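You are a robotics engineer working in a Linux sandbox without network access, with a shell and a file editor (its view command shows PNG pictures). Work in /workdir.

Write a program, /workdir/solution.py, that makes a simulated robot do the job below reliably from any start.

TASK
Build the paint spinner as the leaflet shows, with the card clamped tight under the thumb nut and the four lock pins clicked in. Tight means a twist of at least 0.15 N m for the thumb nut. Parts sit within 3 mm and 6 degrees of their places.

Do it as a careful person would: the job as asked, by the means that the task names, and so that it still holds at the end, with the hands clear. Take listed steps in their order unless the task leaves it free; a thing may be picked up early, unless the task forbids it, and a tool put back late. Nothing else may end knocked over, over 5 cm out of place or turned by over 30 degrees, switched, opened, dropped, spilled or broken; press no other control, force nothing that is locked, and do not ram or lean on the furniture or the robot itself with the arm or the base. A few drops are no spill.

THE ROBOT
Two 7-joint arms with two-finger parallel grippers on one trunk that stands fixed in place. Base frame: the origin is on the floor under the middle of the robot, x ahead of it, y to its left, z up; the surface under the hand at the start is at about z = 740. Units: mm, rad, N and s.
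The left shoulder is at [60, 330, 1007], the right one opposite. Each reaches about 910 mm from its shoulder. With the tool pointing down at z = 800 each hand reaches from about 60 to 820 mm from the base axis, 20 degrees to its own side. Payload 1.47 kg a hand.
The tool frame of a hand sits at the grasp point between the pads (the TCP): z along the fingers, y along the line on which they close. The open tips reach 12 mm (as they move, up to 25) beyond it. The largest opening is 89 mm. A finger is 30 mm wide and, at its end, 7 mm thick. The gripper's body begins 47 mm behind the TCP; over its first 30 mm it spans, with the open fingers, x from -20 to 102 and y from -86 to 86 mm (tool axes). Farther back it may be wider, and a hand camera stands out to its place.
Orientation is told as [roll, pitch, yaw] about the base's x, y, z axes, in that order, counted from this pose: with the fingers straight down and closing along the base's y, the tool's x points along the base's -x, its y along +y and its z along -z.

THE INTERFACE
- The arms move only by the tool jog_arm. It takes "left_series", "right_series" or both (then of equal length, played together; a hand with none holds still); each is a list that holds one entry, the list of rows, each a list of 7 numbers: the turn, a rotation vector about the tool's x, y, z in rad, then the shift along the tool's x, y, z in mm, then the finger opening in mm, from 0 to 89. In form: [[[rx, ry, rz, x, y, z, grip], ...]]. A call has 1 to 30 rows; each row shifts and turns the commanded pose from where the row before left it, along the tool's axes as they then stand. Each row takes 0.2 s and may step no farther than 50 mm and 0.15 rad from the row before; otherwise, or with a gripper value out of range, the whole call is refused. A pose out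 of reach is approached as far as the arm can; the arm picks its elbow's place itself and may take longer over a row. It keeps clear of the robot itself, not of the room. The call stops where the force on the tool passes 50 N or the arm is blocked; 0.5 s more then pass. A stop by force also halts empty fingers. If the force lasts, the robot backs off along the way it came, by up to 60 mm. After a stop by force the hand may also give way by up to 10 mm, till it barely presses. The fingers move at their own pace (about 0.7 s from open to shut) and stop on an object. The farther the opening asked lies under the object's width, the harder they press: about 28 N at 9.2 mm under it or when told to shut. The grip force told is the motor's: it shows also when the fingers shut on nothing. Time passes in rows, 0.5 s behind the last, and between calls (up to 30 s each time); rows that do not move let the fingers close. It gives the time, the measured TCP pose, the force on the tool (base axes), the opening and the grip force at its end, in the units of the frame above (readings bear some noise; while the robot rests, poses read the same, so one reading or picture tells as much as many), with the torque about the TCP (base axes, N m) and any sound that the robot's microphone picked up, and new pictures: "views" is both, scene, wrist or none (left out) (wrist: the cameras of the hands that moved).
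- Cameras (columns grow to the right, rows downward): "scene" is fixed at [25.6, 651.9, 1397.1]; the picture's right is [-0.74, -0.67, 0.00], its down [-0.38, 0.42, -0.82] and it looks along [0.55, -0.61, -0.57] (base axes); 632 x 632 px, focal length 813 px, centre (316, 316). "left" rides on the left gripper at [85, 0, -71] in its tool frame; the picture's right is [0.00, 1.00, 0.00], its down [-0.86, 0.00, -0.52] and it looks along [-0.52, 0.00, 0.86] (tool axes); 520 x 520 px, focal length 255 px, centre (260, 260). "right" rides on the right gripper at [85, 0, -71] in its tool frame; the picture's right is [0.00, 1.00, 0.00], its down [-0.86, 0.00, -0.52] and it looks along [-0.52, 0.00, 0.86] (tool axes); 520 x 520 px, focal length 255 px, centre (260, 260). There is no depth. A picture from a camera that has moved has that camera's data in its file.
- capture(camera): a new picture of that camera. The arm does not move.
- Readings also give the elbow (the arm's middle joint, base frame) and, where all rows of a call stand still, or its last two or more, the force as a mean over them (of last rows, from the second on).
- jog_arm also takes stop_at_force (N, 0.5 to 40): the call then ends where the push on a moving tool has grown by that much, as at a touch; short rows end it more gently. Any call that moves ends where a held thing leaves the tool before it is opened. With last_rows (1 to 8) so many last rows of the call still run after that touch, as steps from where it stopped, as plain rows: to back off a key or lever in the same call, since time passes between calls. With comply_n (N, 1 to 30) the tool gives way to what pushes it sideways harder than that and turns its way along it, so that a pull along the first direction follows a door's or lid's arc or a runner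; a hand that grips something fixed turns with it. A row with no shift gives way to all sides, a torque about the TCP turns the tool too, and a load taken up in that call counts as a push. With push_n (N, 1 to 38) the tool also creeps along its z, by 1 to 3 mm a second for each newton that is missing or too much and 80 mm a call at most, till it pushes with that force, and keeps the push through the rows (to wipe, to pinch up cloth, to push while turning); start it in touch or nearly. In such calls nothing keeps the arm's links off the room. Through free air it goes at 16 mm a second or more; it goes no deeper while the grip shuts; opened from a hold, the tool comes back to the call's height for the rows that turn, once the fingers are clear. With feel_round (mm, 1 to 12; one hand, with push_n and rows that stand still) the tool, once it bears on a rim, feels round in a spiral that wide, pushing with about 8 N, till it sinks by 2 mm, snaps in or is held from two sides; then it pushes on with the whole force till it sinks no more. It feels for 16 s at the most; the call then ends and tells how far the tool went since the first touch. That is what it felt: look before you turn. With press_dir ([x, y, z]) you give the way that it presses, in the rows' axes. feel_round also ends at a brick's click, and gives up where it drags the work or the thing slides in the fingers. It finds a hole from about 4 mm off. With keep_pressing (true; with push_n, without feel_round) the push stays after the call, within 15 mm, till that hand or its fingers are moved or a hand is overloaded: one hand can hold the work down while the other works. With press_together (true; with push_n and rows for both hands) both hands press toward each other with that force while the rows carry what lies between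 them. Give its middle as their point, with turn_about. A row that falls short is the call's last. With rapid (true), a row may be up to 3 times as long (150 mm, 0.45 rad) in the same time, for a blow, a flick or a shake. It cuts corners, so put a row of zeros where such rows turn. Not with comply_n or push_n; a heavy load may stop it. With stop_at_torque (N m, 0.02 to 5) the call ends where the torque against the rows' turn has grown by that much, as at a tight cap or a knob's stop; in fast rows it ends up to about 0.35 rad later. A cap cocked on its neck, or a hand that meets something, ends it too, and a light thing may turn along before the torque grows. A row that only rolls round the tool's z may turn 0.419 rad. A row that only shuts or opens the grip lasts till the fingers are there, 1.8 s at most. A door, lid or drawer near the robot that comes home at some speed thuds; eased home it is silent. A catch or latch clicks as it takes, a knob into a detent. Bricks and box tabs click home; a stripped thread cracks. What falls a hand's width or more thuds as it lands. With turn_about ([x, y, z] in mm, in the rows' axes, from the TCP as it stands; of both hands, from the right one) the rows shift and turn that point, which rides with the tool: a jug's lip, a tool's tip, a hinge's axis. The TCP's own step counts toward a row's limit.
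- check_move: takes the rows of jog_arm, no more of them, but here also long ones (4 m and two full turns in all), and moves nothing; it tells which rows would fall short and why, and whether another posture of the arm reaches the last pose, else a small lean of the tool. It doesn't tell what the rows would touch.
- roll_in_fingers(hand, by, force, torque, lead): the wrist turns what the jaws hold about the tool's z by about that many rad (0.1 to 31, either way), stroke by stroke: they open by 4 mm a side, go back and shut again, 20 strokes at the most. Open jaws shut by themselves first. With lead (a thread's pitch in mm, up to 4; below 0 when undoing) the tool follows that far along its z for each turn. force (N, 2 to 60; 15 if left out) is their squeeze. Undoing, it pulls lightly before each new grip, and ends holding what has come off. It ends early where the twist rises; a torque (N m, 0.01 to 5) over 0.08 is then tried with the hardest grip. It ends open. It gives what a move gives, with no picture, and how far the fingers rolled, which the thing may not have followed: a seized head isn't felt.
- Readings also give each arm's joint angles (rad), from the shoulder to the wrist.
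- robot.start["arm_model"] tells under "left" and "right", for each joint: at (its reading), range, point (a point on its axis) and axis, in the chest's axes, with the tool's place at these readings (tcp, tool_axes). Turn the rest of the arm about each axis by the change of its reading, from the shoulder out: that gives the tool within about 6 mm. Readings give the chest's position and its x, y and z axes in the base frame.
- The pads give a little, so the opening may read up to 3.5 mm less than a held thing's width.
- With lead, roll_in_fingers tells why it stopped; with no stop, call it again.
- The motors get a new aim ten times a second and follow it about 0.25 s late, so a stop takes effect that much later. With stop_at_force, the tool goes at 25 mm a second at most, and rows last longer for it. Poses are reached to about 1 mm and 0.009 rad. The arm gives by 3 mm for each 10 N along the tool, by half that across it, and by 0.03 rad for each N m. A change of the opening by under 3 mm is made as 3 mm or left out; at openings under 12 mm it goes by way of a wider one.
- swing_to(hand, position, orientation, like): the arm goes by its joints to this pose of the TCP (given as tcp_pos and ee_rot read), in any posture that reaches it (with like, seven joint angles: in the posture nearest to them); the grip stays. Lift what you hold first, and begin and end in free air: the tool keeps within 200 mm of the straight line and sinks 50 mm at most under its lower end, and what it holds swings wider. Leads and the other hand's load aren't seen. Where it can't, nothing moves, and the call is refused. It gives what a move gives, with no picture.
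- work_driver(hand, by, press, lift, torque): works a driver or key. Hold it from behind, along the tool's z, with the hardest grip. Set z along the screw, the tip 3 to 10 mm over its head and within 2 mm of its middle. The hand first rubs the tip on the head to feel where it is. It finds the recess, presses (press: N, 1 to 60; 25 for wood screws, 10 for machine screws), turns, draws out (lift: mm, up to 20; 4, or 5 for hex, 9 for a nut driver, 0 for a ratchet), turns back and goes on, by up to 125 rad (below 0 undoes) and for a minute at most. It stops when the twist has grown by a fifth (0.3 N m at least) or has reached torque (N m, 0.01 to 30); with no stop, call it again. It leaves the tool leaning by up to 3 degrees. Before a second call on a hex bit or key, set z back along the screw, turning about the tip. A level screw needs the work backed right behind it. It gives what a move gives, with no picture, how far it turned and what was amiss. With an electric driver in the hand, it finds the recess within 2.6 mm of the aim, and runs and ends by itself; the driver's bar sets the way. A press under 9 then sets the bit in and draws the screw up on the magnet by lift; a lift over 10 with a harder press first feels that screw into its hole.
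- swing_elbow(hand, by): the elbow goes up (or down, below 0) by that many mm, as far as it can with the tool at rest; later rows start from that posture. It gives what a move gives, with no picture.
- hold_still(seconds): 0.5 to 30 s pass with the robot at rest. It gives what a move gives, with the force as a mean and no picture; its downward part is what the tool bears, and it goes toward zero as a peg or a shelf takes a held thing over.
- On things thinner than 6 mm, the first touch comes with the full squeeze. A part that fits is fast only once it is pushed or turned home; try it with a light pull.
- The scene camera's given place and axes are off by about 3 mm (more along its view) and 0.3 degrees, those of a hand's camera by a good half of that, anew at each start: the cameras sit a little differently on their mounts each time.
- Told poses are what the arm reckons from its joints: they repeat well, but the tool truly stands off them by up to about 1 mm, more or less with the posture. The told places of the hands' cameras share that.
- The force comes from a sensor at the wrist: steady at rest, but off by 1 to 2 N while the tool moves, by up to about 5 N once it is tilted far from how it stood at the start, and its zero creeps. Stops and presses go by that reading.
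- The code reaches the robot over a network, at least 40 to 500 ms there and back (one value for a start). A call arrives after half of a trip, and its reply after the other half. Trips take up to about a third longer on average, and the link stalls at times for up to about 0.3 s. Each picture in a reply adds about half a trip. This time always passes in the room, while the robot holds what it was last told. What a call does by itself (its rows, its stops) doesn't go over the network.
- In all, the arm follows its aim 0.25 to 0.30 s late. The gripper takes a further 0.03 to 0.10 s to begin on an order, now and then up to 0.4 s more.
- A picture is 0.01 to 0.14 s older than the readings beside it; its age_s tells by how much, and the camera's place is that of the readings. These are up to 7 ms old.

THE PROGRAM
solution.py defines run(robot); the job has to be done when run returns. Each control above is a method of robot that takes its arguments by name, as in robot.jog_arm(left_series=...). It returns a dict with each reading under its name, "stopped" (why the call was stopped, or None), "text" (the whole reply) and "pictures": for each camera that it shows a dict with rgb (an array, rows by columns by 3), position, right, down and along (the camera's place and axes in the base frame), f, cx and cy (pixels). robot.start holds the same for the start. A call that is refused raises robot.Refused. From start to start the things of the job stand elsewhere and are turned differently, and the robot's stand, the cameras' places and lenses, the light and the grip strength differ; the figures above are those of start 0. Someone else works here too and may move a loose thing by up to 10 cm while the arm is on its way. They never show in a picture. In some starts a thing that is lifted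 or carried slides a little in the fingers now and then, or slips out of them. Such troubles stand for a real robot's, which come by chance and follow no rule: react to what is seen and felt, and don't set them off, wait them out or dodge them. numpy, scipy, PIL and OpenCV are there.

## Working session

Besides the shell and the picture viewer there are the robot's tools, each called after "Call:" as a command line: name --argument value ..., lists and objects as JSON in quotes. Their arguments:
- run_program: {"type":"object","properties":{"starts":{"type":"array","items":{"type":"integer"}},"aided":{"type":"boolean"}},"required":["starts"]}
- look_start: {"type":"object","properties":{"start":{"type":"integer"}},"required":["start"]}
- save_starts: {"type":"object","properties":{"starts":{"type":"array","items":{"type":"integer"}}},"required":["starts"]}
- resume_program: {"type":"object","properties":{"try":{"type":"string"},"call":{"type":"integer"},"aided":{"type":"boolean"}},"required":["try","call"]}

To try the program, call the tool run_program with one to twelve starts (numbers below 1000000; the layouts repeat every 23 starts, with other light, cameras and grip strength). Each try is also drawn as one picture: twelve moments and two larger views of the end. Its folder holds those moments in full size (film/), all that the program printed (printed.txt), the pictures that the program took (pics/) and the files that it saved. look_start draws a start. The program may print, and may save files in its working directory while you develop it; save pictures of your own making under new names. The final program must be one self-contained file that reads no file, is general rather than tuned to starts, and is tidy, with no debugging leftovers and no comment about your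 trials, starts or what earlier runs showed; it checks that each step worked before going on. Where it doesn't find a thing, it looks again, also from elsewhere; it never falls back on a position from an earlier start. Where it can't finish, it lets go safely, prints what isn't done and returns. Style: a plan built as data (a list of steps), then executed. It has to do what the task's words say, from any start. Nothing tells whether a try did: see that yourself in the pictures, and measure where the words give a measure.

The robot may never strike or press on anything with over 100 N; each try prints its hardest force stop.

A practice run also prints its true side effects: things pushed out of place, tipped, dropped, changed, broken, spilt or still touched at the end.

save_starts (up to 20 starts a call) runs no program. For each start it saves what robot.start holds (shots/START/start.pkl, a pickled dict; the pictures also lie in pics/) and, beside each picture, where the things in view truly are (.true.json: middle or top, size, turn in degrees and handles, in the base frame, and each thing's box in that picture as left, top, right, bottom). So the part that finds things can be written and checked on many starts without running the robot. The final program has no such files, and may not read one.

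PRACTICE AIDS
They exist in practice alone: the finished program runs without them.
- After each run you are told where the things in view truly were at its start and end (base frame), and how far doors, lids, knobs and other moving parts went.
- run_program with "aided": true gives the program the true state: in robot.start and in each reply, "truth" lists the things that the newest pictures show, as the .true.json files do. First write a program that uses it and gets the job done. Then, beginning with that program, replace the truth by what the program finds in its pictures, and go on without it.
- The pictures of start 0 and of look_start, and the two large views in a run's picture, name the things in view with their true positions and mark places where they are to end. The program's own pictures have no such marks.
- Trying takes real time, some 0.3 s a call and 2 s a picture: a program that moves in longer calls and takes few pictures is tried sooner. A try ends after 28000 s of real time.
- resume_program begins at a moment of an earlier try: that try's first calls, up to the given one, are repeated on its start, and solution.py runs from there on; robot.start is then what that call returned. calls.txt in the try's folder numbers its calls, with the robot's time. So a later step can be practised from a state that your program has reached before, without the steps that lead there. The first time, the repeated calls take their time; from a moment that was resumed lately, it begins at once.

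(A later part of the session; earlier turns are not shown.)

```bash
cd /workdir; cat dev/p2_hand.py dev/p3_shapes.py
```

```text
# ---------------------------------------------------------------- the robot

class Rig:
    """The robot with its newest readings."""

    def __init__(self, robot):
        self.robot, self.reading = robot, dict(robot.start)
        self.hands = [Hand(self, side) for side in SIDES]

    def call(self, name, **arguments):
        try:
            reply = getattr(self.robot, name)(**arguments)
        except self.robot.Refused as refusal:
            raise Trouble(f"{name} was refused: {refusal}") from refusal
        self.reading.update(reply)
        if reply.get("stopped"):
            for hand in self.hands:
                hand.take_over()
        return reply

    def move_together(self, stops):
        """Takes both hands a short way to their stops at once; gives the reply."""
        series = {}
        for hand, (p, rot) in stops.items():
            count = 4
            poses = [(hand.aim + (p - hand.aim) * min(1, row / count), rot) for row in range(1, count + 3)]
            series[hand.side + "_series"] = [hand.rows_for(poses)]
        for hand, stop in stops.items():
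            hand.aim, hand.aim_rot = stop
        return self.call("jog_arm", **series)


class Hand:
    """One arm with its gripper and camera; load is what it holds, in the tool frame."""

    def __init__(self, rig, side):
        self.rig, self.side = rig, side
        self.outward = 1.0 if side == "left" else -1.0
        start = rig.reading
        self.chain = Chain(start["arm_model"][side], np.array(start["chest position"]),
                           start["chest axes"])
        self.mount = (np.array(start["pictures"][side]["position"]) - self.p) @ self.rot
        self.grip, self.load, self.load_width = WIDE_OPEN, None, 0.0
        self.take_over()

    def read(self, name):
        return np.array(self.rig.reading[f"{self.side}_{name}"], float)

    @property
    def other(self):
        return self.rig.hands[1 - SIDES.index(self.side)]

    @property
    def p(self):
        return self.read("tcp_pos")

    @property
    def rot(self):
        return Rotation.from_euler("xyz", self.read("ee_rot")).as_matrix() @ FINGERS_DOWN

    @property
    def joints(self):
        return self.read("joint angles")

    @property
    def opening(self):
        return float(self.read("grip_width"))

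    @property
    def twisted(self):
        """Whether the arm has drifted far from its elbow-up posture."""
        return abs(self.joints[2]) > 1.1 or abs(self.joints[4]) > 1.5

    def is_at(self, p, rot, within=4.0):
        return length(self.p - p) < within and angle_between(self.rot, rot) < within / 100

    def take_over(self):
        """Goes on from the measured pose instead of the commanded one."""
        self.aim, self.aim_rot = self.p, self.rot

    def hold(self, thing):
        self.load = thing.at((thing.p - self.p) @ self.rot, self.rot.T @ thing.rot)

    def held(self):
        return self.load.at(self.p + self.rot @ self.load.p, self.rot @ self.load.rot)

    def pose_for(self, goal):
        """The pose that puts the load where the goal is."""
        rot = goal.rot @ self.load.rot.T
        return goal.p - rot @ self.load.p, rot

    def route(self, stops, pace=35.0):
        """Poses for rows through the stops, rolling the way round that the last joint allows."""
        poses, start, q = [], (self.aim, self.aim_rot), self.joints
        for stop in stops:
            best = None
            for long_way in (False, True):
                leg = poses_between(start, stop, pace, long_way)
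                end, over = q, 0.0
                for pose in leg[::-3][::-1]:
                    end = self.chain.solve(end, *pose, rounds=5)[0]
                    over = max(over, abs(end[6]) - self.chain.high[6])
                if best is None or over < best[0]:
                    best = over, leg, end
                if over < 0.02 or angle_between(start[1], stop[1]) < 0.2:
                    break
            poses += best[1]
            start, q = stop, best[2]
        return poses

    def rows_for(self, poses):
        rows, p0, rot0 = [], self.aim, self.aim_rot
        for p1, rot1 in poses:
            rows.append([float(v) for v in (*rotvec_of(rot0.T @ rot1), *((p1 - p0) @ rot0), self.grip)])
            p0, rot0 = p1, rot1
        return rows

    def jog(self, rows, **options):
        return self.rig.call("jog_arm", **{self.side + "_series": [rows]}, **options)

    def play(self, poses, **options):
        """Runs through the poses; tells why it stopped, if it did."""
        while poses:
            part, poses = poses[:30], poses[30:]
            stopped = self.jog(self.rows_for(part), **options)["stopped"]
            if stopped:
                return stopped
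            self.aim, self.aim_rot = part[-1]
            if not self.is_at(*part[-1], within=9) or {"push_n", "comply_n"} & {*options}:
                self.take_over()
                if poses:
                    poses = poses_between((self.aim, self.aim_rot), poses[0], 35.0) + poses[1:]
        return None

    def move(self, p, rot=None, pace=35.0, **options):
        stop = (np.array(p, float), self.aim_rot if rot is None else rot)
        return self.play(self.route([stop], pace), **options)

    def shift(self, step, pace=20.0, **options):
        return self.move(self.aim + step, pace=pace, **options)

    def roll(self, angle, sink=0.0, step=0.4, **options):
        """Turns about the tool's axis and moves along it."""
        count = max(1, math.ceil(abs(angle) / step))
        return self.play([(self.aim + self.aim_rot[:, 2] * sink * t, self.aim_rot @ spin(angle * t))
                          for t in np.arange(1, count + 1) / count], **options)

    def settle(self, p, rot, within=0.6):
        """Brings the measured pose onto the wanted one, making up for the arm's lasting error."""
        for _ in range(4):
            miss, twist = p - self.p, rotvec_of(rot @ self.rot.T)
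            if length(miss[:2]) < within and abs(miss[2]) < 2 * within and length(twist) < 0.007:
                return
            share = 1.0 if length(miss) > 2 else 0.6
            if self.move(self.aim + share * miss, turn(twist) @ self.aim_rot, pace=12.0):
                break
        if not self.is_at(p, rot):
            raise Trouble(f"the {self.side} hand can't reach its pose")

    def press(self, force):
        """Pushes straight down and keeps pushing."""
        self.play([(self.aim, self.aim_rot)] * 10, push_n=force, keep_pressing=True,
                  press_dir=(-UP @ self.aim_rot).tolist())

    def swing(self, p, rot):
        """Goes to a pose by the joints, into the elbow-up posture."""
        angles = Rotation.from_matrix(rot @ FINGERS_DOWN).as_euler("xyz")
        self.rig.call("swing_to", hand=self.side, position=p.tolist(), orientation=angles.tolist(),
                      like=self.chain.posture(p, rot)[0].tolist())
        self.take_over()

        self.grip = float(opening)
        self.jog([[0.0] * 6 + [self.grip]])
        return self.opening

    def rest(self, seconds=0.5):
        """Waits; gives the mean force on the tool."""
        self.rig.call("hold_still", seconds=seconds)
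        return self.read("force")

    def picture(self):
        self.rest()
        picture = self.rig.call("capture", camera=self.side)["pictures"][self.side]
        return picture, np.array([picture[name] for name in ("right", "down", "along")], float)

    def look(self):
        picture, axes = self.picture()
        view = View(picture, self.p + self.rot @ self.mount, axes)
        view.hidden[435:] = True
        return view.behind([gripper_at(self.p, self.rot, self.opening, own=True)], grow=3)

    def align_camera(self, poses):
        """Finds where the camera truly sits from where it sees the open fingertips."""
        views = []
        for pose in poses:
            self.move(*pose)
            picture, axes = self.picture()
            views.append(View(picture, self.mount, axes @ self.rot))
            views[-1].hidden[372:] = True
        tips = Thing("fingertips", np.zeros(3), shape=Shape("dark", fingertips(self.opening)))
        tips = fit(views, tips, (2, 2, 2, 0, 0, 0), (12, 6, 3, 2))
        if tips.quality < 0.3:
            raise Trouble(f"the {self.side} camera doesn't show its fingertips")
        self.mount = self.mount - tips.p


class Push:
    """A hand that is to bear straight down on the spot right under it.

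    Under load the arm gives way upward and away from its shoulder; the aims make up for both.
    """

    def __init__(self, hand):
        self.hand, self.zero = hand, hand.rest()
        self.spot, self.rot = hand.p, hand.rot

    @property
    def force(self):
        return self.hand.read("force") - self.zero

    def aim_for(self, wanted):
        """The next aim on the way to a push of that many newtons."""
        hand, force = self.hand, self.force
        more = np.clip(wanted - force[2], -8, 4)
        drift = level_part(hand.p - self.spot - 0.3 * force)
        give = 0.55 * UP + 0.2 * unit(level_part(hand.p - hand.chain.shoulder)) * (force[2] > 1.5)
        return hand.aim - 0.7 * drift - more * give, turn(0.7 * rotvec_of(self.rot @ hand.rot.T)) @ hand.aim_rot


# ---------------------------------------------------------------- shapes

def circle(radius, count=36, x=0.0):
    angles = 2 * math.pi * np.arange(count) / count
    radius = radius * 3 / (2 + math.cos(math.pi / count) ** 2)
    return np.c_[x + radius * np.cos(angles), radius * np.sin(angles)]


def oblong(x0, x1, y0, y1):
    return np.array([[x1, y1], [x0, y1], [x0, y0], [x1, y0]], float)


def prism(outline, z0, z1):
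    """The corners of a convex solid."""
    return np.vstack([np.c_[outline, np.full(len(outline), z)] for z in (z0, z1)])


def box(x0, x1, y0, y1, z0, z1):
    return prism(oblong(x0, x1, y0, y1), z0, z1)


def ring(outer, inner, z0, z1):
    """A plate with a hole, as convex solids."""
    return [prism(np.array([outer[i - 1], outer[i], inner[i], inner[i - 1]]), z0, z1)
            for i in range(len(outer))]


def square(half, count):
    points = circle(1.0, count)
    return half * points / np.abs(points).max(axis=1, keepdims=True)


def lugs(z0, z1):
    half = np.array([[90.9, 0], [90.9, 4.9], [85.4, 11], [81, 11], [64, 11], [64, 4.9]], float)
    outer = np.vstack([half, [[64, 0]], half[:0:-1] * (1, -1)])
    lug = ring(outer, circle(3.25, 12, HOLE_RADIUS), z0, z1)
    return [solid @ spin(rad(angle)).T for angle in (45, 135, 225, 315) for solid in lug]


def fingertips(opening):
    """The ends of both fingers in the tool frame, as the hand's camera sees them."""
    end, gap = tip_reach(opening) - 1.1, opening / 2 + 0.2

    def plate(half, top, corner, y0, y1):
        edge = [(half, end - 26), (half, top - corner), (half - 0.3 * corner, top - 0.3 * corner),
                (half - corner, top)]
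        return np.array([(s * x, y, z) for x, z in edge for s in (1, -1) for y in (y0, y1)])

    finger = [plate(15.2, end, 2.5, gap + 1.8, gap + 7.1), plate(14.7, end - 0.9, 2.9, gap, gap + 1.8),
              box(-8, 8.6, gap + 3, gap + 13, end - 26, end - 9.7)]
    return [solid * (1, s, 1) for solid in finger for s in (1, -1)]


def gripper_boxes(opening):
    """The gripper with its camera and wrist in the tool frame, as x, y and z ranges."""
    end, gap = tip_reach(opening), opening / 2
    finger = [(-15, 15, gap, gap + 7, end - 42, end),
              (-8, 8, gap, gap + 13, end - 42, end - 7),
              (-18, 18, gap, gap + 22, end - 54, end - 36),
              (-18, 18, 8, gap + 36, -50, end - 52),
              (-20, 20, 8, 52 + 0.4 * opening, -80, end - 60)]
    boxes = finger + [(x0, x1, -y1, -y0, z0, z1) for x0, x1, y0, y1, z0, z1 in finger]
    return np.array(boxes + [(-30, 30, -50, 50, -85, -47), (-38, 38, -54, 54, -150, -70),
                             (-58, 0, -17, 17, -125, -82), (30, 80, -10, 10, -140, -85),
                             (72, 112, -17, 17, -102, -64), (-48, 48, -48, 48, -260, -140)], float)


@functools.lru_cache(maxsize=None)
def gripper_points(opening):
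    """Points all over the gripper's surface, in the tool frame."""
    faces = []
    for ranges in gripper_boxes(opening):
        ticks = [np.linspace(a, b, math.ceil((b - a) / 6) + 1) for a, b in ranges.reshape(3, 2)]
        grid = np.stack(np.meshgrid(*ticks), axis=-1)
        outside = np.ones(grid.shape[:3], bool)
        outside[1:-1, 1:-1, 1:-1] = False
        faces.append(grid[outside])
    return np.vstack(faces)


class Shape:
    """Convex solids of one colour; period is the turn after which they look the same.

    more are further solids that take up room but don't show in that colour.
    """

    def __init__(self, colour, solids, period=None, more=()):
        self.colour, self.period = colour, period
        self.corners = np.vstack(solids)
        cuts = np.cumsum([0] + [len(solid) for solid in solids])
        self.solids = [slice(a, b) for a, b in zip(cuts, cuts[1:])]
        self.top = self.corners[:, 2].max()
        self.middle = (self.corners[:, 2].min() + self.top) / 2
        self.radius = np.hypot(*self.corners[:, :2].T).max()
        self.whole = Shape(colour, [*solids, *more]) if more else self


TABLE = 740.0
HOLE_RADIUS = 80.9
PIN_HEAD, PIN_SHANK = 11.3, 10.0
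LYING = turn(vec(0, QUARTER, 0)).T
SPINDLE = prism(circle(4, 12), 34, 56)
SHAPES = {
    "leaflet": Shape("pale", [np.vstack([box(-96, -94, -210, 210, 0, 1),
                                         box(38, 40, -210, 210, 264, 265)])], 2 * math.pi,
                     [box(-97 + 9.6 * i, 97, -210, 210, 0, 19 * (i + 1)) for i in range(14)]),
    "tub": Shape("teal", ring(circle(66.05, 48), circle(63, 48), 0, 30) + lugs(24, 30) +
                 ring(circle(65, 24), square(19, 24), 0, 4.5), QUARTER),
    "collar": Shape("yellow", ring(circle(66.2, 48), circle(62.8, 48), 5.5, 38.7) + lugs(5.5, 9.3) +
                    ring(circle(63, 48), circle(59.6, 48), 0, 7), QUARTER),
    "card": Shape("white", ring(circle(51.5), circle(6.3), 0, 1.2)),
    "base": Shape("pale", [np.vstack([prism(circle(59.6), 13, 13.2), prism(circle(50.3), 14, 22)]),
                           prism(circle(18, 12), 22, 34)],
                  more=[prism(circle(60), 0, 13), box(-18, 18, -18, 18, 22, 34), SPINDLE]),
    "platter": Shape("black", [prism(circle(49.6), 14.6, 16.6)],
                     more=[prism(circle(10, 12), 0, 15), prism(circle(6, 12), 16, 34)]),
    "pin holder": Shape("wood", [box(-72.3, 72.3, -19.5, 19.5, 0, 16)], math.pi),
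    "platter rest": Shape("wood", [prism(circle(34.6), 0, 8.2), prism(circle(3, 8), 8, 18)]),
    "card rest": Shape("wood", [prism(circle(39), 0, 18)]),
    "nut": Shape("red", [prism(circle(15.8, 24), 0.5, 14.5)]),
    "pin": Shape("blue", [prism(circle(6.55, 16), -PIN_HEAD, 0) @ LYING,
                          np.vstack([prism(circle(2.45, 12), 0, 8.6),
                                     prism(circle(1.8, 12), 8.6, PIN_SHANK)]) @ LYING], 2 * math.pi),
    "bearing": Shape("pale", ring(circle(11.7, 24), circle(4.3, 24), 9.5, 10),
                     more=[prism(circle(12, 24), 0, 10)]),
    "boss": Shape("grey", [np.vstack([box(-18, 18, -18, 18, 32, 32), box(-16, 16, -16, 16, 34, 34)])],
                  QUARTER),
}


class Thing:
    """A shape at a pose; p is the middle of its foot, or of a pin's shoulder."""

    def __init__(self, kind, p, rot=None, shape=None):
        self.kind, self.shape = kind, shape or SHAPES[kind]
        self.p = np.array(p, float)
        self.rot = np.eye(3) if rot is None else rot
        self.quality = 0.0

    @property
    def yaw(self):
        return azimuth_of(self.rot[:, 0])

    @property
    def tilt(self):
        return math.acos(min(1.0, self.rot[2, 2]))

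    def at(self, p, rot=None):
        return Thing(self.kind, p, self.rot if rot is None else rot, self.shape)

    def whole(self):
        return Thing(self.kind, self.p, self.rot, self.shape.whole)

    def corners(self):
        return self.shape.corners @ self.rot.T + self.p

    def distance(self, p):
        return length((self.p - p)[:2])


def gripper_at(p, rot, opening, own=False):
    """A gripper as a thing that hides others; its own camera sees only the fingers."""
    boxes = gripper_boxes(opening)[:10 if own else None]
    return Thing("gripper", p, rot, Shape("dark", [box(*ranges) for ranges in boxes]))
```

```bash
cd /workdir; cat dev/p4_vision.py
```

```text
# ---------------------------------------------------------------- seeing

def colour_masks(rgb):
    """Sorts the pixels by their colour relative to the table top's."""
    smooth = cv2.GaussianBlur(rgb, (0, 0), 0.7) + 8
    r, g, b = smooth[:430:2, ::2].reshape(-1, 3).T
    pink = (r > 1.24 * g) & (r < 1.9 * g) & (b > 1.02 * g) & (b < r) & (r > 80)
    table = (np.median(np.c_[r, g, b][pink], axis=0) if pink.sum() > 300
             else vec(187, 133, 156))
    red, light, blue = np.moveaxis(np.log(smooth / table), 2, 0)
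    red, blue = red - light, blue - light
    neutral = (red > -0.7) & (red < -0.18) & (blue > -0.25) & (blue < 0.25)
    return {
        "table": (np.abs(red - 0.04) < 0.2) & (np.abs(blue) < 0.16) & (light > -1.2),
        "teal": (red < -0.75) & (blue < 0.25) & (blue > -0.45),
        "yellow": (blue < -0.72) & (red > -0.5) & (red < 0.35),
        "wood": (blue < -0.22) & (blue > -1.1) & (red > -0.32) & (red < 0.4),
        "blue": (blue > 0.3) & (blue - red > 0.65),
        "red": (red > 0.42) & (red - blue > 0.42),
        "grey": neutral,
        "pale": neutral & (light > -0.75),
        "white": neutral & (light > -0.3),
        "black": (red < -0.1) & (red > -0.7) & (np.abs(blue - 0.1) < 0.33) & (light < -0.6),
        "dark": light < -0.9,
    }


class View:
    """One picture with its camera's place; hidden marks what grippers cover."""

    def __init__(self, picture, eye, axes):
        self.rgb = np.asarray(picture["rgb"], np.float32)
        self.f, self.centre = picture["f"], vec(picture["cx"], picture["cy"]) - 0.5
        self.eye, self.axes = eye, axes
        self.masks = colour_masks(self.rgb)
        self.hidden = np.zeros(self.rgb.shape[:2], bool)

    def pixels(self, points):
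        local = (points - self.eye) @ self.axes.T
        return self.centre + self.f * local[..., :2] / np.maximum(local[..., 2:], 8.0)

    def depth(self, points):
        return (points - self.eye) @ self.axes[2]

    def on_level(self, pixels, z):
        """Where the rays through the pixels meet a level plane."""
        rays = ((pixels - self.centre) / self.f) @ self.axes[:2] + self.axes[2]
        return self.eye + rays * (z - self.eye[2]) / np.minimum(rays[..., 2:], -0.02)

    def draw(self, things, grow=0, scale=1):
        mask = np.zeros(np.multiply(self.hidden.shape, scale), np.uint8)
        for thing in things:
            corners = thing.corners()
            ahead = self.depth(corners) > 8
            pixels = np.round(16 * ((self.pixels(corners) + 0.5) * scale - 0.5)).astype(np.int32)
            for solid in thing.shape.solids:
                if ahead[solid].sum() > 2:
                    cv2.fillConvexPoly(mask, cv2.convexHull(pixels[solid][ahead[solid]]), 1, shift=4)
        if grow:
            mask = cv2.dilate(mask, np.ones((2 * grow + 1,) * 2, np.uint8))
        return mask > 0

    def behind(self, things, grow=2):
        """The same view with these things counted as hiding what lies behind them."""
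        view = copy.copy(self)
        view.hidden = self.hidden | self.draw([thing.whole() for thing in things], grow)
        return view

    @staticmethod
    def sample(image, pixels, outside=0.0):
        grid = pixels.astype(np.float32)
        return cv2.remap(image.astype(np.float32, copy=False), grid[..., 0], grid[..., 1],
                         cv2.INTER_LINEAR, borderValue=outside)

    def outline(self, thing):
        """Points on the thing's visible silhouette, with its outward normals in the picture."""
        corners = thing.corners()
        pixels = self.pixels(corners).astype(np.float32)
        starts, ends = [], []
        for solid in thing.shape.solids:
            hull = solid.start + cv2.convexHull(pixels[solid], returnPoints=False).ravel()
            starts += [*hull]
            ends += [*hull[1:], hull[0]]
        sides = pixels[ends] - pixels[starts]
        sizes = np.linalg.norm(sides, axis=1) + 1e-6
        counts = np.clip(np.round(sizes / 2.5), sizes > 0.7, 60).astype(int)
        side = np.repeat(np.arange(len(sizes)), counts)
        share = (np.arange(len(side)) - (np.cumsum(counts) - counts)[side] + 0.5) / counts[side]
        points = corners[starts][side] + share[:, None] * (corners[ends] - corners[starts])[side]
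        normals = (sides[:, ::-1] * (1, -1) / sizes[:, None])[side]
        if not len(points):
            return points, normals
        at = self.pixels(points)
        covered = self.sample(self.draw([thing], scale=3), 3 * (at + 0.8 * normals)[None] + 1, 1.0)
        keep = (covered[0] < 0.3) & (self.sample(self.hidden, at[None], 1.0)[0] < 0.3)
        return points[keep], normals[keep]

    def edges(self, points, normals, colour, reach):
        """How many pixels along each normal the colour really ends; NaN where it doesn't."""
        steps = np.arange(-reach - 3, reach + 4)
        at = self.pixels(points)
        line = at[:, None] + steps[None, :, None] * normals[:, None]
        inside = self.sample(self.masks[colour], line)
        blocked = self.sample(self.hidden, line, 1.0) > 0.3
        count = len(steps) - 5
        drop = sum(inside[:, i:i + count] - inside[:, 5 - i:5 - i + count] for i in range(3)) / 3
        drop[blocked[:, :count] | blocked[:, 5:]] = 0
        offsets = steps[:count] + 2.5
        best = np.argmax(np.where(drop > 0.55, drop - 0.4 * np.abs(offsets) / reach, -1), axis=1)
        found = drop[np.arange(len(at)), best] > 0.55
        shift = offsets[best]
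        fine = np.arange(-2.5, 2.6, 0.5)
        for _ in range(2):
            line = at[:, None] + (shift[:, None] + fine)[..., None] * normals[:, None]
            shades = self.sample(self.rgb, line)
            inner, outer = shades[:, :2].mean(axis=1), shades[:, -2:].mean(axis=1)
            contrast = inner - outer
            share = (((shades[:, 1:-1] - outer[:, None]) * contrast[:, None]).sum(axis=2) /
                     ((contrast ** 2).sum(axis=1)[:, None] + 30))
            shift = shift + np.clip(4.5 * (np.clip(share, -0.1, 1.1).mean(axis=1) - 0.5), -1, 1)
        return np.where(found, shift, np.nan)


ON_LEVEL = (30, 30, 0, 0, 0, 0.5)


def fit(views, guess, freedom=ON_LEVEL, reaches=(6, 4, 2, 2), frame=np.eye(3)):
    """Moves a thing till its silhouette lies on its colour's edges in the views.

    freedom tells how far it may be off: along the frame's axes in mm and about them in rad.
    """
    thing, moved = guess.at(guess.p), np.zeros(6)
    ways = np.kron(np.eye(2), frame) * freedom
    if not guess.shape.period:
        ways[3:] -= np.outer(guess.rot[:, 2], guess.rot[:, 2] @ ways[3:])
    for reach in reaches:
        rows, misses, expected = [], [], 0
        for view in views:
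            points, normals = view.outline(thing)
            if not len(points):
                continue
            expected += len(points)
            miss = view.edges(points, normals, thing.shape.colour, reach)
            slope = np.stack([((view.pixels(points + 0.1 * axis) - view.pixels(points)) *
                               normals).sum(axis=1) / 0.1 for axis in np.eye(3)], axis=1)
            rows.append(np.c_[slope, np.cross(points - thing.p, slope)][~np.isnan(miss)])
            misses.append(miss[~np.isnan(miss)])
        if sum(map(len, misses)) < 6:
            return guess.at(guess.p)
        near = np.maximum(1.0, 0.7 * np.linalg.norm(np.vstack(rows)[:, :3], axis=1))
        rows, misses = np.vstack(rows) @ ways, np.concatenate(misses)
        step = np.zeros(6)
        for width in np.geomspace(reach / 2, reach / 6, 4):
            weight = 1 / (1 + ((misses - rows @ step) / width) ** 2)
            step = np.linalg.solve(rows.T @ (rows * weight[:, None]) + 2 * np.eye(6),
                                   rows.T @ (misses * weight) - 2 * moved)
        moved += step
        thing = thing.at(thing.p + ways[:3] @ step, turn(ways[3:] @ step) @ thing.rot)
        thing.quality = float((np.abs(misses - rows @ step) < near).sum()) / max(expected, 16)
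    return thing


def slide_onto(view, guess, reach):
    """The level shift and the yaw at which the silhouette covers most of its colour."""
    own, table = view.masks[guess.shape.colour], view.masks["table"]
    votes = np.where(view.hidden, -0.1, 1.25 * own - 0.75 * table - 0.25).astype(np.float32)
    votes = np.pad(votes, 2 * reach, constant_values=-0.1)
    wide = copy.copy(view)
    wide.centre, wide.hidden = view.centre + reach, np.pad(view.hidden, reach)
    period = guess.shape.period
    best, most = guess, -np.inf
    for yaw in np.arange(0, period, rad(20 if guess.shape.radius < 20 else 10)) if period else [0]:
        thing = guess.at(guess.p, spin(wrap(yaw, period or 1.0)) @ guess.rot)
        mask = wide.draw([thing]).astype(np.uint8)
        x, y, w, h = cv2.boundingRect(mask)
        if w == 0:
            continue
        scores = cv2.matchTemplate(votes[y:y + h + 2 * reach, x:x + w + 2 * reach],
                                   mask[y:y + h, x:x + w].astype(np.float32), cv2.TM_CCORR)
        _, score, _, where = cv2.minMaxLoc(scores)
        if score > most:
            middle = thing.p + UP * thing.shape.middle
            there = view.on_level(view.pixels(middle) + where - reach, middle[2])
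            best, most = thing.at(thing.p + there - middle), score
    return best


def shown(view, thing):
    """Which part of the thing's silhouette has its colour; none if the table shows through it."""
    mask = cv2.erode(view.draw([thing]).astype(np.uint8), np.ones((2, 2), np.uint8)) > 0
    seen = mask & ~view.hidden
    if (seen & view.masks["table"]).sum() >= 0.3 * seen.sum():
        return 0.0
    pixels = view.pixels(thing.corners())
    framed = np.mean(((pixels > 0) & (pixels < len(mask))).all(axis=1))
    return framed * (seen & view.masks[thing.shape.colour]).sum() / mask.sum()


def is_gone(view, thing):
    """Whether the table shows where a thing should be."""
    pixels = view.pixels(thing.corners())
    if (view.sample(view.hidden, pixels[None], 1.0) < 0.5).mean() < 0.6:
        return False
    around = view.draw([thing], grow=3) & ~view.hidden
    seen = view.draw([thing]) & around
    return (view.masks["table"][seen].sum() > 0.7 * seen.sum() > 10 and
            view.masks[thing.shape.colour][around].sum() < 0.2 * seen.sum())


def search(view, kind, level, where, others=()):
    """The things of a kind that stand at that level, best first; where(points) says where to look."""
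    shape = SHAPES[kind]
    middle = level + shape.middle
    free = view.masks[shape.colour] & ~view.behind(others, grow=1).hidden
    free = cv2.morphologyEx(free.astype(np.uint8), cv2.MORPH_OPEN, np.ones((3, 3), np.uint8))
    found = []
    for _ in range(10):
        count, labels, stats, centres = cv2.connectedComponentsWithStats(free)
        places = view.on_level(centres, middle)
        sizes = stats[:, cv2.CC_STAT_AREA] * where(places)
        blob = 1 + int(np.argmax(np.r_[sizes[1:], 0.5]))
        if blob == count:
            break
        guess = Thing(kind, vec(*places[blob, :2], level))
        drawn = view.draw([guess]).sum()
        if 0.08 * drawn < sizes[blob] < 8 * drawn:
            reach = int(4 + 0.8 * shape.radius * view.f / view.depth(guess.p))
            if shape.radius > 20:
                guess = slide_onto(view, guess, reach)
            thing = fit([view], slide_onto(view, guess, min(reach, 20)), reaches=(4, 3, 2, 2))
            part = shown(view, thing)
            if thing.quality > 0.4 and part > 0.3 and where(thing.p):
                thing.quality *= part
                found.append(thing)
                before = free.sum()
                free[view.draw([thing], grow=2)] = 0
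                if free.sum() < before - 0.2 * sizes[blob]:
                    continue
        free[labels == blob] = 0
    return sorted(found, key=lambda thing: -thing.quality)


def boss_yaw(view, base):
    """Which way the base's square boss is turned, from the edges on and round its top."""
    ticks = np.arange(-27.0, 27.1, 0.5)
    xs, ys = np.meshgrid(ticks, ticks)
    pixels = view.pixels(np.dstack([xs, ys, np.full_like(xs, 34.0)]) + base.p)
    spindle = Thing("spindle", base.p, shape=Shape("pale", [SPINDLE]))
    clear = view.sample(view.behind([spindle], grow=4).hidden, pixels, 1.0) == 0
    grey = cv2.GaussianBlur(view.sample(view.rgb.mean(axis=2), pixels), (0, 0), 1.5)
    along_y, along_x = np.gradient(grey)
    slopes = (along_x + 1j * along_y)[clear & (np.hypot(xs, ys) < 27) & (np.hypot(xs, ys) > 13)]
    return float(np.angle((slopes ** 4 / (np.abs(slopes) ** 2 + 1e-6)).sum())) / 4


def table_extent(views):
    """The least and the greatest x and y of the table top, as far as the views show it."""
    xs, ys = np.arange(150.0, 1150, 5), np.arange(-900.0, 900, 5)
    grid = np.dstack([*np.meshgrid(xs, ys), np.full((len(ys), len(xs)), TABLE)])
    seen, pink = np.zeros((2, *grid.shape[:2]))
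    for view in views:
        pixels = view.pixels(grid)
        clear = (view.sample(view.hidden, pixels, 1.0) < 0.1) & (view.depth(grid) > 50)
        seen += clear
        pink += clear * view.sample(view.masks["table"], pixels)
    top = cv2.morphologyEx((pink > 0.6 * seen).astype(np.uint8), cv2.MORPH_OPEN, np.ones((5, 5)))
    along, across = xs[top.sum(axis=0) > 70], ys[top.sum(axis=1) > 40]
    if not len(along) or not len(across):
        raise Trouble("the table is not to be seen")
    return vec(along[0], across[0]), vec(along[-1], across[-1])


def find_leaflet(views, where):
    """The leaflet, from the front edge of the largest pale patch on the table."""
    best = None
    for view in views:
        rows, columns = np.indices(view.hidden.shape)
        places = view.on_level(np.dstack([columns, rows]), TABLE)
        pale = (view.masks["pale"] & ~view.hidden & where(places)).astype(np.uint8)
        pale = cv2.morphologyEx(pale, cv2.MORPH_CLOSE, np.ones((3, 3), np.uint8))
        count, labels = cv2.connectedComponents(cv2.erode(pale, np.ones((5, 5), np.uint8)))
        for patch in (places[labels == label] for label in range(1, count)):
            front = patch[patch[:, 0] < patch[:, 0].min() + 45]
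            if np.ptp(front[:, 1]) < 150:
                continue
            for y in (front[:, 1].min() + 210, front[:, 1].max() - 210):
                thing = fit(views, Thing("leaflet", vec(front[:, 0].min() + 100, y, TABLE)),
                            (60, 60, 0, 0, 0, 0.1), (24, 16, 8, 4, 3))
                if best is None or thing.quality > best.quality:
                    best = thing
    return best if best and best.quality > 0.15 else None
```

```bash
cd /workdir; cat dev/p5_bench.py; cat dev/p6_handling.py
```

```text
# ---------------------------------------------------------------- the table and what is on it

COUNTS = {"tub": 1, "collar": 1, "base": 1, "card": 1, "platter": 1, "pin holder": 1,
          "platter rest": 1, "nut": 1, "pin": 4, "bearing": 1}
MOVABLE = ("base", "tub", "bearing", "platter", "nut", "collar", "pin")
LEVELS = {"card": 18.0, "pin": 6.6}
MAY_LEAN = (12, 12, 6, 0.06, 0.06, 0.5)


def level_of(kind):
    return TABLE + LEVELS.get(kind, 0.0)


class Relief:
    """The heights of things on a grid over the table, widened by several margins."""

    CELL, CORNER, SIZE = 2.0, vec(100, -1000), (1000, 550)
    MARGINS = (16, 10, 6, 3)

    def __init__(self, things, limits):
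        self.heights = np.full(self.SIZE, np.inf, np.float32)
        (x0, y0), (x1, y1) = self.cells(np.array(limits))
        self.heights[y0:y1, x0:x1] = TABLE + 0.4
        solids = []
        for thing in things:
            corners = thing.whole().corners()
            solids += [corners[solid] for solid in thing.shape.whole.solids]
        for solid in sorted(solids, key=lambda solid: solid[:, 2].max()):
            cv2.fillConvexPoly(self.heights, cv2.convexHull(self.cells(solid)), solid[:, 2].max() + 2)
        self.widened = {margin: cv2.dilate(self.heights, cv2.getStructuringElement(
            cv2.MORPH_ELLIPSE, (2 * (margin // 2) + 1,) * 2)) for margin in self.MARGINS}

    def cells(self, points):
        cells = np.round((points[..., :2] - self.CORNER) / self.CELL).astype(np.int32)
        return np.clip(cells, 0, (self.SIZE[1] - 1, self.SIZE[0] - 1)).astype(np.int32)

    def room(self, points):
        """The widest margin that the points keep from everything; 0 if they keep none."""
        x, y = self.cells(points).T
        return next((margin for margin in self.MARGINS
                     if (points[:, 2] > self.widened[margin][y, x]).all()), 0)


class Bench:
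    """What is known of the table: things lie about on it, built is the spinner so far."""

    def __init__(self, hands):
        self.hands = hands
        self.things, self.built = [], []
        self.low, self.high = vec(300, -600), vec(1000, 600)

    def on_table(self, points):
        return ((points[..., :2] > self.low) & (points[..., :2] < self.high)).all(axis=-1)

    def of(self, kind):
        return [thing for thing in self.things if thing.kind == kind]

    def part(self, kind):
        return next((thing for thing in self.built if thing.kind == kind), None)

    def all(self, but=()):
        return [thing for thing in self.things + self.built if thing not in but]

    def loads(self):
        return [hand.held() for hand in self.hands if hand.load]

    def lacking(self, kind):
        return COUNTS[kind] - sum(thing.kind == kind for thing in self.all() + self.loads())

    def relief(self, things=None):
        limits = (Relief.CORNER[0], self.low[1] - 110), (self.high[0], self.high[1] + 110)
        return Relief(self.all() if things is None else things, limits)

    def review(self, views):
        """Forgets the things in whose place the table shows, and searches for those it lacks."""
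        views = [view.behind(self.loads()) for view in views]
        self.things = [thing for thing in self.things if thing.kind not in COUNTS
                       or not any(is_gone(view, thing) for view in views)]
        for kind in filter(self.lacking, COUNTS):
            found = [(thing, view) for view in views
                     for thing in search(view, kind, level_of(kind), self.on_table, self.all())]
            for thing, view in sorted(found, key=lambda pair: -pair[0].quality):
                if self.lacking(kind) > 0 and all(thing.distance(t.p) > 12 for t in self.of(kind)):
                    self.things.append(thing)
                    if kind == "platter":
                        self.measure(view, thing)
                    if kind == "card" and not self.of("card rest"):
                        self.things.append(Thing("card rest", vec(*thing.p[:2], TABLE)))

    def measure(self, view, thing):
        """Corrects a thing's pose from a view; tells whether the view shows it there."""
        neighbours = [other for other in self.all(but=[thing])
                      if other.whole().corners()[:, 2].max() > thing.corners()[:, 2].max() + 2]
        view = view.behind(neighbours + self.loads())
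        freedom = MAY_LEAN if thing.kind == "platter" else ON_LEVEL
        fits = [fit([view], guess, freedom, (8, 5, 3, 2, 2))
                for guess in (thing, slide_onto(view, thing, 20))]
        best = max(fits, key=lambda found: found.quality * shown(view, found))
        if best.quality < 0.4 or shown(view, best) < 0.2:
            return False
        thing.p, thing.rot = best.p, best.rot
        if thing.kind == "platter" and thing.tilt < rad(2.5):
            foot = min((TABLE, TABLE + 8), key=lambda z: abs(z - thing.p[2]))
            if abs(foot - thing.p[2]) < 4:
                best = fit([view], Thing("platter", vec(*thing.p[:2], foot)), reaches=(6, 3, 2))
                thing.p, thing.rot = best.p, best.rot
        if thing.kind == "base":
            thing.rot = spin(boss_yaw(view, thing))
        return True

    def measure_around(self, view, middle):
        for thing in self.all(but=[middle, *self.built]):
            if thing.kind in COUNTS and thing.distance(middle.p) < 80 + thing.shape.radius:
                pixels = view.pixels(thing.corners())
                if (view.sample(view.hidden, pixels[None], 1.0) < 0.5).mean() > 0.7:
                    self.measure(view, thing)

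    def follow_spinner(self, view):
        """Corrects the spinner's place from a view; tells whether the view shows it there."""
        known = self.part("collar") or self.part("tub") or self.part("base")
        view = view.behind(self.loads())
        seen = fit([view], known, reaches=(8, 5, 3, 2, 2))
        if seen.quality < 0.4:
            seen = next(iter(search(view, known.kind, known.p[2], self.on_table, self.things)), None)
            if seen is None:
                return False
        if known.kind == "base" and seen.distance(known.p) > 3:
            seen.rot = spin(boss_yaw(view, seen))
        twist, old = spin(wrap(seen.yaw - known.yaw, QUARTER)), known.p
        for thing in self.built:
            thing.p, thing.rot = seen.p + twist @ (thing.p - old), twist @ thing.rot
        if known.kind == "tub" and not self.part("platter"):
            self.follow_boss(view)
        return True

    def follow_boss(self, view):
        """Corrects the spindle's place from the boss where it shows in the tub."""
        base, tub = self.part("base"), self.part("tub")
        boss = Thing("boss", vec(*tub.p[:2], TABLE), tub.rot)
        covers = [Thing("spindle", boss.p, shape=Shape("grey", [SPINDLE])),
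                  *filter(None, [self.part("bearing")])]
        boss = fit([view.behind(covers, grow=3)], boss, (3, 3, 0, 0, 0, 0.03), (5, 3, 2, 2))
        if boss.quality > 0.5:
            base.p = boss.p

    def free_spots(self, radius, keep_free):
        """Places with room for a thing, each with how far it is from all else."""
        relief = self.relief(self.all() + keep_free)
        x, y = np.meshgrid(*(np.arange(size) * relief.CELL for size in relief.SIZE[::-1]))
        places = np.dstack([x, y]) + relief.CORNER
        free = (relief.heights < TABLE + 1) & self.on_table(places - 15) & self.on_table(places + 15)
        room = cv2.distanceTransform(free.astype(np.uint8), cv2.DIST_L2, 5) * relief.CELL - radius
        places, room = places[::8, ::8], room[::8, ::8]
        return zip(places[room > 12], room[room > 12])


# ---------------------------------------------------------------- choosing where a hand works

# opening and width of the grip, height of the fingertips on the part, its height on the
# spinner, and how far above that it first meets the part below
Part = namedtuple("Part", "opening width tips seat entry")
PARTS = {
    "base": Part(50, 36.0, 25.0, 0.0, 0.0),
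    "tub": Part(22, 4.6, 13.0, 22.0, 12.0),
    "bearing": Part(34, 23.6, 2.0, 34.0, 22.0),
    "platter": Part(24, 11.6, 19.0, 44.0, 12.0),
    "card": Part(20, 0.0, 0.0, 60.8, 17.0),
    "nut": Part(43, 31.8, 3.0, 73.0, 5.0),
    "collar": Part(22, 4.6, 21.0, 47.0, 5.5),
    "pin": Part(18, 4.8, -4.6, 56.5, PIN_SHANK),
}
FULL_STRETCH = 0.972
CRAMPED = {16: 0.0, 10: 3.0, 6: 10.0, 3: 30.0}
COMPASS = np.arange(24) * rad(15)


class Stance:
    """A pose in which a hand might work; it gets there from p + way_in."""

    def __init__(self, hand, p, rot, opening, cost=0.0, way_in=None, width=0.0, goal=None):
        self.hand, self.p, self.rot, self.opening = hand, p, rot, opening
        self.cost, self.width, self.goal = cost, width, goal
        self.way_in = 30 * UP if way_in is None else way_in

    def points(self):
        points = gripper_points(round(self.opening)) @ self.rot.T + self.p
        return np.vstack([points, points + self.way_in]) if self.way_in[2] < 20 else points

    def effort(self):
        """Grows with the arm's stretch and twist; None if the pose is out of reach."""
        hand = self.hand
        stretch = max(hand.chain.stretch(p, self.rot) for p in (self.p, self.p + self.way_in))
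        if stretch > FULL_STRETCH:
            return None
        ahead = unit(level_part(self.p - hand.chain.shoulder))
        return (self.cost + 250 * max(0.0, stretch - 0.9) - 2.5 * self.rot[:, 0] @ ahead -
                0.02 * hand.outward * self.p[1] - 10 * hand.is_at(self.p + self.way_in, self.rot, 12))

    def suits_joints(self):
        joints, miss = self.hand.chain.posture(self.p, self.rot)
        return miss < 2 and abs(joints[6]) < 2.97


def choose(stances, relief, penalty=lambda stance: 0.0):
    """The best stance that is in reach and touches nothing, if there is one."""
    rated = []
    for stance in stances:
        effort = stance.effort()
        room = effort is not None and relief.room(stance.points())
        if room:
            rated.append((effort + CRAMPED[room] + penalty(stance), stance))
    rated.sort(key=lambda pair: pair[0])
    return next((stance for _, stance in rated if stance.suits_joints()), None)


def pinch(hand, thing, point, camera_side, lean, part, cost=0.0):
    """A grasp from above on a point of a thing, leaning about the line on which the jaws close."""
    rot = tool_axes(camera_side, lean)
    corner = point + part.tips * UP - heading(camera_side) * (
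        min(15.0, 3.5 / math.tan(lean) - 3.5) if lean else 15.0)
    p = corner - rot @ vec(-15, 0, tip_reach(np.clip(19, part.width, part.opening)))
    rot = thing.rot @ rot
    way_in = -rot[:, 2] * (thing.shape.whole.top - part.tips + 20) / math.cos(lean)
    return Stance(hand, thing.p + thing.rot @ p, rot, part.opening, cost + 35 * lean, way_in, part.width)


def shank_grasps(hands, pin):
    """The grasps that leave a lying pin's head free for the other hand."""
    return [pinch(hand, pin, vec(16.5, 0, 0), side, 0.0, PARTS["pin"], cost)
            for hand in hands for side, cost in ((math.pi, 0), (0.0, 10))]


def grasps(hands, thing):
    """All the ways to take a thing from above."""
    part = PARTS[thing.kind]
    if thing.kind in ("tub", "collar"):
        holds = [(64.5 * heading(a + off), a + off + side * QUARTER, part, 10 * abs(off))
                 for a in COMPASS[::6] for off in (0, -0.3, 0.3) for side in (1, -1)]
    elif thing.kind == "pin":
        across, along = part._replace(opening=23, width=13), part._replace(opening=31, width=21)
        holds = ([(vec(-5.5, 0, 0), side, across, 0) for side in (0, math.pi)] +
                 [(vec(-0.6, 0, 0), side, along, 10) for side in (QUARTER, -QUARTER)])
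    else:
        holds = [(np.zeros(3), side, part, 0) for side in COMPASS[::6 if thing.kind == "base" else 1]]
    return [pinch(hand, thing, point, side, rad(lean), grip, cost)
            for hand in hands for point, side, grip, cost in holds for lean in (0, 14, 28, 42)]


def placings(hand, kind, p, yaw=0.0, cost=0.0, step=rad(30), lift=30.0):
    """The stances that put a hand's load level at p, in each turn that looks the same."""
    goals = [Thing(kind, p, spin(yaw + a)) for a in np.arange(0, 6.28, step)]
    return [Stance(hand, *hand.pose_for(goal), hand.load_width + 10, cost, lift * UP, goal=goal)
            for goal in goals]


def distance_to(thing, p):
    """How far a point on the table is from a thing's outline."""
    hull = cv2.convexHull(thing.whole().corners()[:, :2].astype(np.float32))
    return -cv2.pointPolygonTest(hull, (float(p[0]), float(p[1])), True)


# ---------------------------------------------------------------- handling things

# x, y to the hand's own side, z and lean in degrees of the poses that overlook the table
OUTLOOKS = ((470, 260, 1020, 12), (660, 220, 1020, 28))
CLOSER_OUTLOOKS = ((440, 380, 930, 10), (620, 380, 930, 20), (700, 200, 950, 35),
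                   (560, 90, 930, 10), (420, 130, 930, 0))
ROUTES = ((30, False), (55, False), (80, False), (110, False), (80, True), (110, True),
          (150, False), (150, True), (210, True))
FEELING_ROUND = ((0, 0), (1, 0), (-1, 0), (0, 1), (0, -1), (2, 0), (-2, 0),
                 (1, 1), (-1, -1), (1, -1), (-1, 1), (3, 0), (-3, 0))


def outlook(hand, x, y, z, lean):
    return vec(x, y * hand.outward, z), tool_axes(0.0, rad(lean))


class Worker:
    """Finds, takes, carries and puts down things."""

    def __init__(self, robot):
        self.rig = Rig(robot)
        self.hands = self.rig.hands
        self.bench = Bench(self.hands)
        self.keep_free = []
        self.in_the_works = []

    def travel(self, hand, p, rot):
        """Takes a hand up, over everything on the table, and down to a pose."""
        relief = self.bench.relief()
        body = gripper_points(round(max(hand.opening, hand.grip)))
        if hand.load:
            body = np.vstack([body, hand.load.whole().corners()])
        for height, round_about in ROUTES:
            start, end = (vec(*at[:2], max(at[2], TABLE + height - (body @ axes[2]).min()))
                          for at, axes in ((hand.aim, hand.aim_rot), (p, rot)))
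            detour = [(vec(min(at[0], 580), *at[1:]), axes)
                      for at, axes in ((start, hand.aim_rot), (end, rot)) if round_about]
            poses = hand.route([(start, hand.aim_rot)] * 3 + detour + [(end, rot)])
            across = [(at, axes) for at, axes in poses if at[2] > min(start[2], end[2]) - 0.1
                      and (at[2] > start[2] - 0.1 or length((at - start)[:2]) > 0.1)]
            if all(relief.room(body @ axes.T + at - 12 * UP) >= 10 for at, axes in across):
                break
        else:
            raise Trouble(f"the {hand.side} hand has no free way")
        if hand.play(poses):
            raise Trouble(f"the {hand.side} hand met something on its way")
        if angle_between(hand.rot, rot) > 0.15:
            hand.swing(end + 40 * UP, rot)
        if not hand.is_at(p, rot, within=1.5) and hand.move(p, rot, pace=25.0):
            raise Trouble(f"the {hand.side} hand met something on its way")

    def park(self, hand):
        """Takes a hand out of the other's way, and untwists its arm."""
        pose = outlook(hand, 500, 420, 960, 0)
        if not hand.is_at(*pose, within=20):
            self.travel(hand, *pose)
        if hand.twisted:
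            hand.swing(*pose)

    def overlook(self, hand, outlooks):
        views = []
        for place in outlooks:
            self.travel(hand, *outlook(hand, *place))
            views.append(hand.look())
        return views

    def find(self, kind):
        """A loose thing of a kind; looks again, from more and more places, if none is known."""
        for outlooks in (OUTLOOKS, CLOSER_OUTLOOKS):
            for hand in self.hands:
                if not self.bench.of(kind):
                    self.park(hand.other)
                    self.bench.review(self.overlook(hand, outlooks))
            if not self.bench.of(kind) and self.bench.of("platter") and kind in ("bearing", "pin"):
                self.set_aside(self.bench.of("platter")[0])
        if not self.bench.of(kind):
            raise Trouble(f"the {kind} is not to be seen")
        return self.bench.of(kind)[0]

    def sight(self, hand, thing):
        """Measures a thing and its neighbours from close by; looks round if it has gone."""
        view = hand.look()
        if self.bench.measure(view, thing):
            self.bench.measure_around(view, thing)
            return
        self.bench.things.remove(thing)
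        self.travel(hand, vec(min(thing.p[0] - 20, 660), thing.p[1], TABLE + 210), tool_axes(0.0, rad(20)))
        self.bench.review([hand.look()])
        raise Moved(f"the {thing.kind} is not where it was")

    def make_way(self, stances, but=()):
        """The best of the stances, after setting aside what has to go for it."""
        stance = choose(stances, self.bench.relief(self.bench.all(but)))
        if stance:
            return stance
        loose = [thing for thing in self.bench.things
                 if thing.kind in MOVABLE and thing not in (*but, *self.in_the_works)]
        reliefs = {thing: self.bench.relief([thing]) for thing in loose}

        def blockers(stance):
            points = stance.points()
            return [thing for thing in loose if reliefs[thing].room(points) < 6]

        stance = choose(stances, self.bench.relief(self.bench.all([*but, *loose])),
                        lambda stance: 40 * len(blockers(stance)))
        if not stance:
            raise Trouble("no hand can get at it")
        points = stance.points()
        lane = Thing("lane", np.zeros(3), shape=Shape("dark", [points[points[:, 2] < TABLE + 70]]))
        for thing in blockers(stance):
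            self.set_aside(thing, keep_free=[lane])
        return stance

    def take(self, thing, ways=grasps, hands=None):
        """Picks a thing up; gives the hand that holds it."""
        self.in_the_works.append(thing)
        hand = None
        for _ in range(6):
            stance = self.make_way(ways(hands or self.hands, thing), but=[thing])
            above = stance.p + stance.way_in
            if stance.hand is hand and hand.is_at(above, stance.rot, within=8):
                break
            hand = stance.hand
            self.park(hand.other)
            hand.grip = stance.opening
            self.travel(hand, above, stance.rot)
            self.sight(hand, thing)
        else:
            raise Trouble(f"the {thing.kind} looks different each time")
        self.in_the_works.remove(thing)
        hand.grip = stance.opening
        hand.settle(above, stance.rot, within=1.0)
        if hand.move(stance.p, pace=5.0, stop_at_force=5.0):
            hand.move(above, pace=15.0)
            raise Trouble(f"the fingers met something at the {thing.kind}")
        hand.settle(stance.p, stance.rot, within=0.8)
        if abs(hand.set_grip(0) - stance.width) > 2.5:
            hand.set_grip(stance.opening)
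            hand.move(above, pace=15.0)
            raise Trouble(f"the fingers missed the {thing.kind}")
        centring = hand.rot[:, 1] * (hand.rot[:, 1] @ (hand.p - stance.p))
        hand.hold(thing.at(thing.p + centring))
        hand.load_width = hand.opening
        self.bench.things.remove(thing)
        hand.shift(22 * UP, pace=8.0)
        self.feel_load(hand)
        return hand

    @staticmethod
    def feel_load(hand):
        if hand.opening < hand.load_width - 3.0:
            kind, hand.load = hand.load.kind, None
            raise Trouble(f"the {kind} slipped out of the fingers")

    def check_load(self, hand, view):
        """Corrects how the load sits in the fingers from a view."""
        self.feel_load(hand)
        firm, slid = (fit([view], hand.held(), freedom, reaches, hand.rot) for freedom, reaches in (
            ((2, 0.6, 0.3, 0.0005, 0.003, 0.002), (6, 3, 2, 2)),
            ((6, 0.6, 6, 0.01, 0.2, 0.05), (20, 12, 6, 3, 2, 2))))
        seen = slid if slid.quality > firm.quality + 0.15 else firm
        if seen.quality > 0.35:
            hand.hold(seen)
        return seen.quality > 0.35

    @staticmethod
    def let_go(hand, way_out=None):
        """Opens the fingers and draws them back; gives the thing as it was left."""
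        thing = hand.held()
        hand.set_grip(max(hand.opening + 10, 13))
        hand.load = None
        hand.shift(-40 * hand.rot[:, 2] if way_out is None else way_out, pace=10.0)
        return thing

    def set_down(self, hand, stances):
        """Puts the load on the table in the best of the stances."""
        stance = choose(stances, self.bench.relief())
        if not stance:
            raise Trouble(f"there is no room for the {hand.load.kind}")
        self.travel(hand, stance.p + stance.way_in, stance.rot)
        view = hand.look()
        self.check_load(hand, view)
        self.bench.review([view])
        if not self.bench.relief().room(stance.goal.whole().corners() + 2 * UP):
            raise Moved(f"something lies where the {hand.load.kind} was to go")
        p, rot = hand.pose_for(stance.goal)
        hand.settle(p + 8 * UP, rot, within=0.6)
        hand.shift(-16 * UP, pace=1.5, stop_at_force=3.0)
        self.feel_load(hand)
        thing = stance.goal.at(vec(*self.let_go(hand).p[:2], stance.goal.p[2]))
        self.bench.things.append(thing)
        return thing

    def put_aside(self, hand, keep_free=(), for_hand=None):
        """Puts the load on a free place that a hand reaches with ease."""
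        thing, spots = hand.held(), []
        for xy, room in self.bench.free_spots(thing.shape.whole.radius, [*self.keep_free, *keep_free]):
            p = vec(*xy, level_of(thing.kind))
            stretch = min(h.chain.stretch(p + 70 * UP, FINGERS_DOWN)
                          for h in ([for_hand] if for_hand else self.hands))
            if 0.45 < stretch < 0.93 and hand.chain.stretch(p + 50 * UP, hand.rot) < 1.05:
                spots.append((max(0.0, 65 - room) + 0.06 * thing.distance(p), p))
        spots.sort(key=lambda spot: spot[0])
        stances = [stance for cost, p in spots[:60]
                   for stance in placings(hand, thing.kind, p, cost=cost, step=rad(45))]
        return self.set_down(hand, stances)

    def lay_down(self, hand):
        """Lowers a load, however it is held, till it touches a free part of the table."""
        if not hand.load:
            return
        height = TABLE + max(hand.load.whole().corners()[:, 2].max(), tip_reach(19)) + 8
        stance = choose([Stance(hand, vec(*xy, height), tool_axes(0.0), 30, 0.05 * hand.held().distance(vec(*xy, 0)))
                         for xy, _ in self.bench.free_spots(70, self.keep_free)], self.bench.relief())
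        if not stance:
            raise Trouble(f"there is no room for the {hand.load.kind}")
        self.park(hand.other)
        self.travel(hand, stance.p, stance.rot)
        hand.shift(-12 * UP, pace=1.5, stop_at_force=2.0)
        self.let_go(hand)

    def set_aside(self, thing, keep_free=(), for_hand=None):
        return self.put_aside(self.take(thing), [thing.at(thing.p), *keep_free], for_hand)

    def lower_in(self, hand, goal, entry, engaged=3.0, force=3.0):
        """Lowers the load toward its goal, feeling round for the way in.

        It is in when it has sunk by engaged below the entry; gives the height left to go.
        """
        for along, across in FEELING_ROUND:
            p, rot = hand.pose_for(goal)
            ahead = unit(level_part(rot[:, 0]))
            hand.settle(p + along * ahead + across * np.cross(UP, ahead) + (entry + 2.5) * UP, rot)
            if not hand.shift(-8 * UP, pace=0.5, stop_at_force=force, comply_n=1.0):
                hand.shift(-(entry - 2) * UP, pace=1.0, stop_at_force=force, comply_n=1.0)
            self.feel_load(hand)
            if hand.p[2] - p[2] < entry - engaged:
                return hand.p[2] - p[2]
            hand.shift(4 * UP, pace=2.0)
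        raise Trouble(f"the {goal.kind} does not go in")
```

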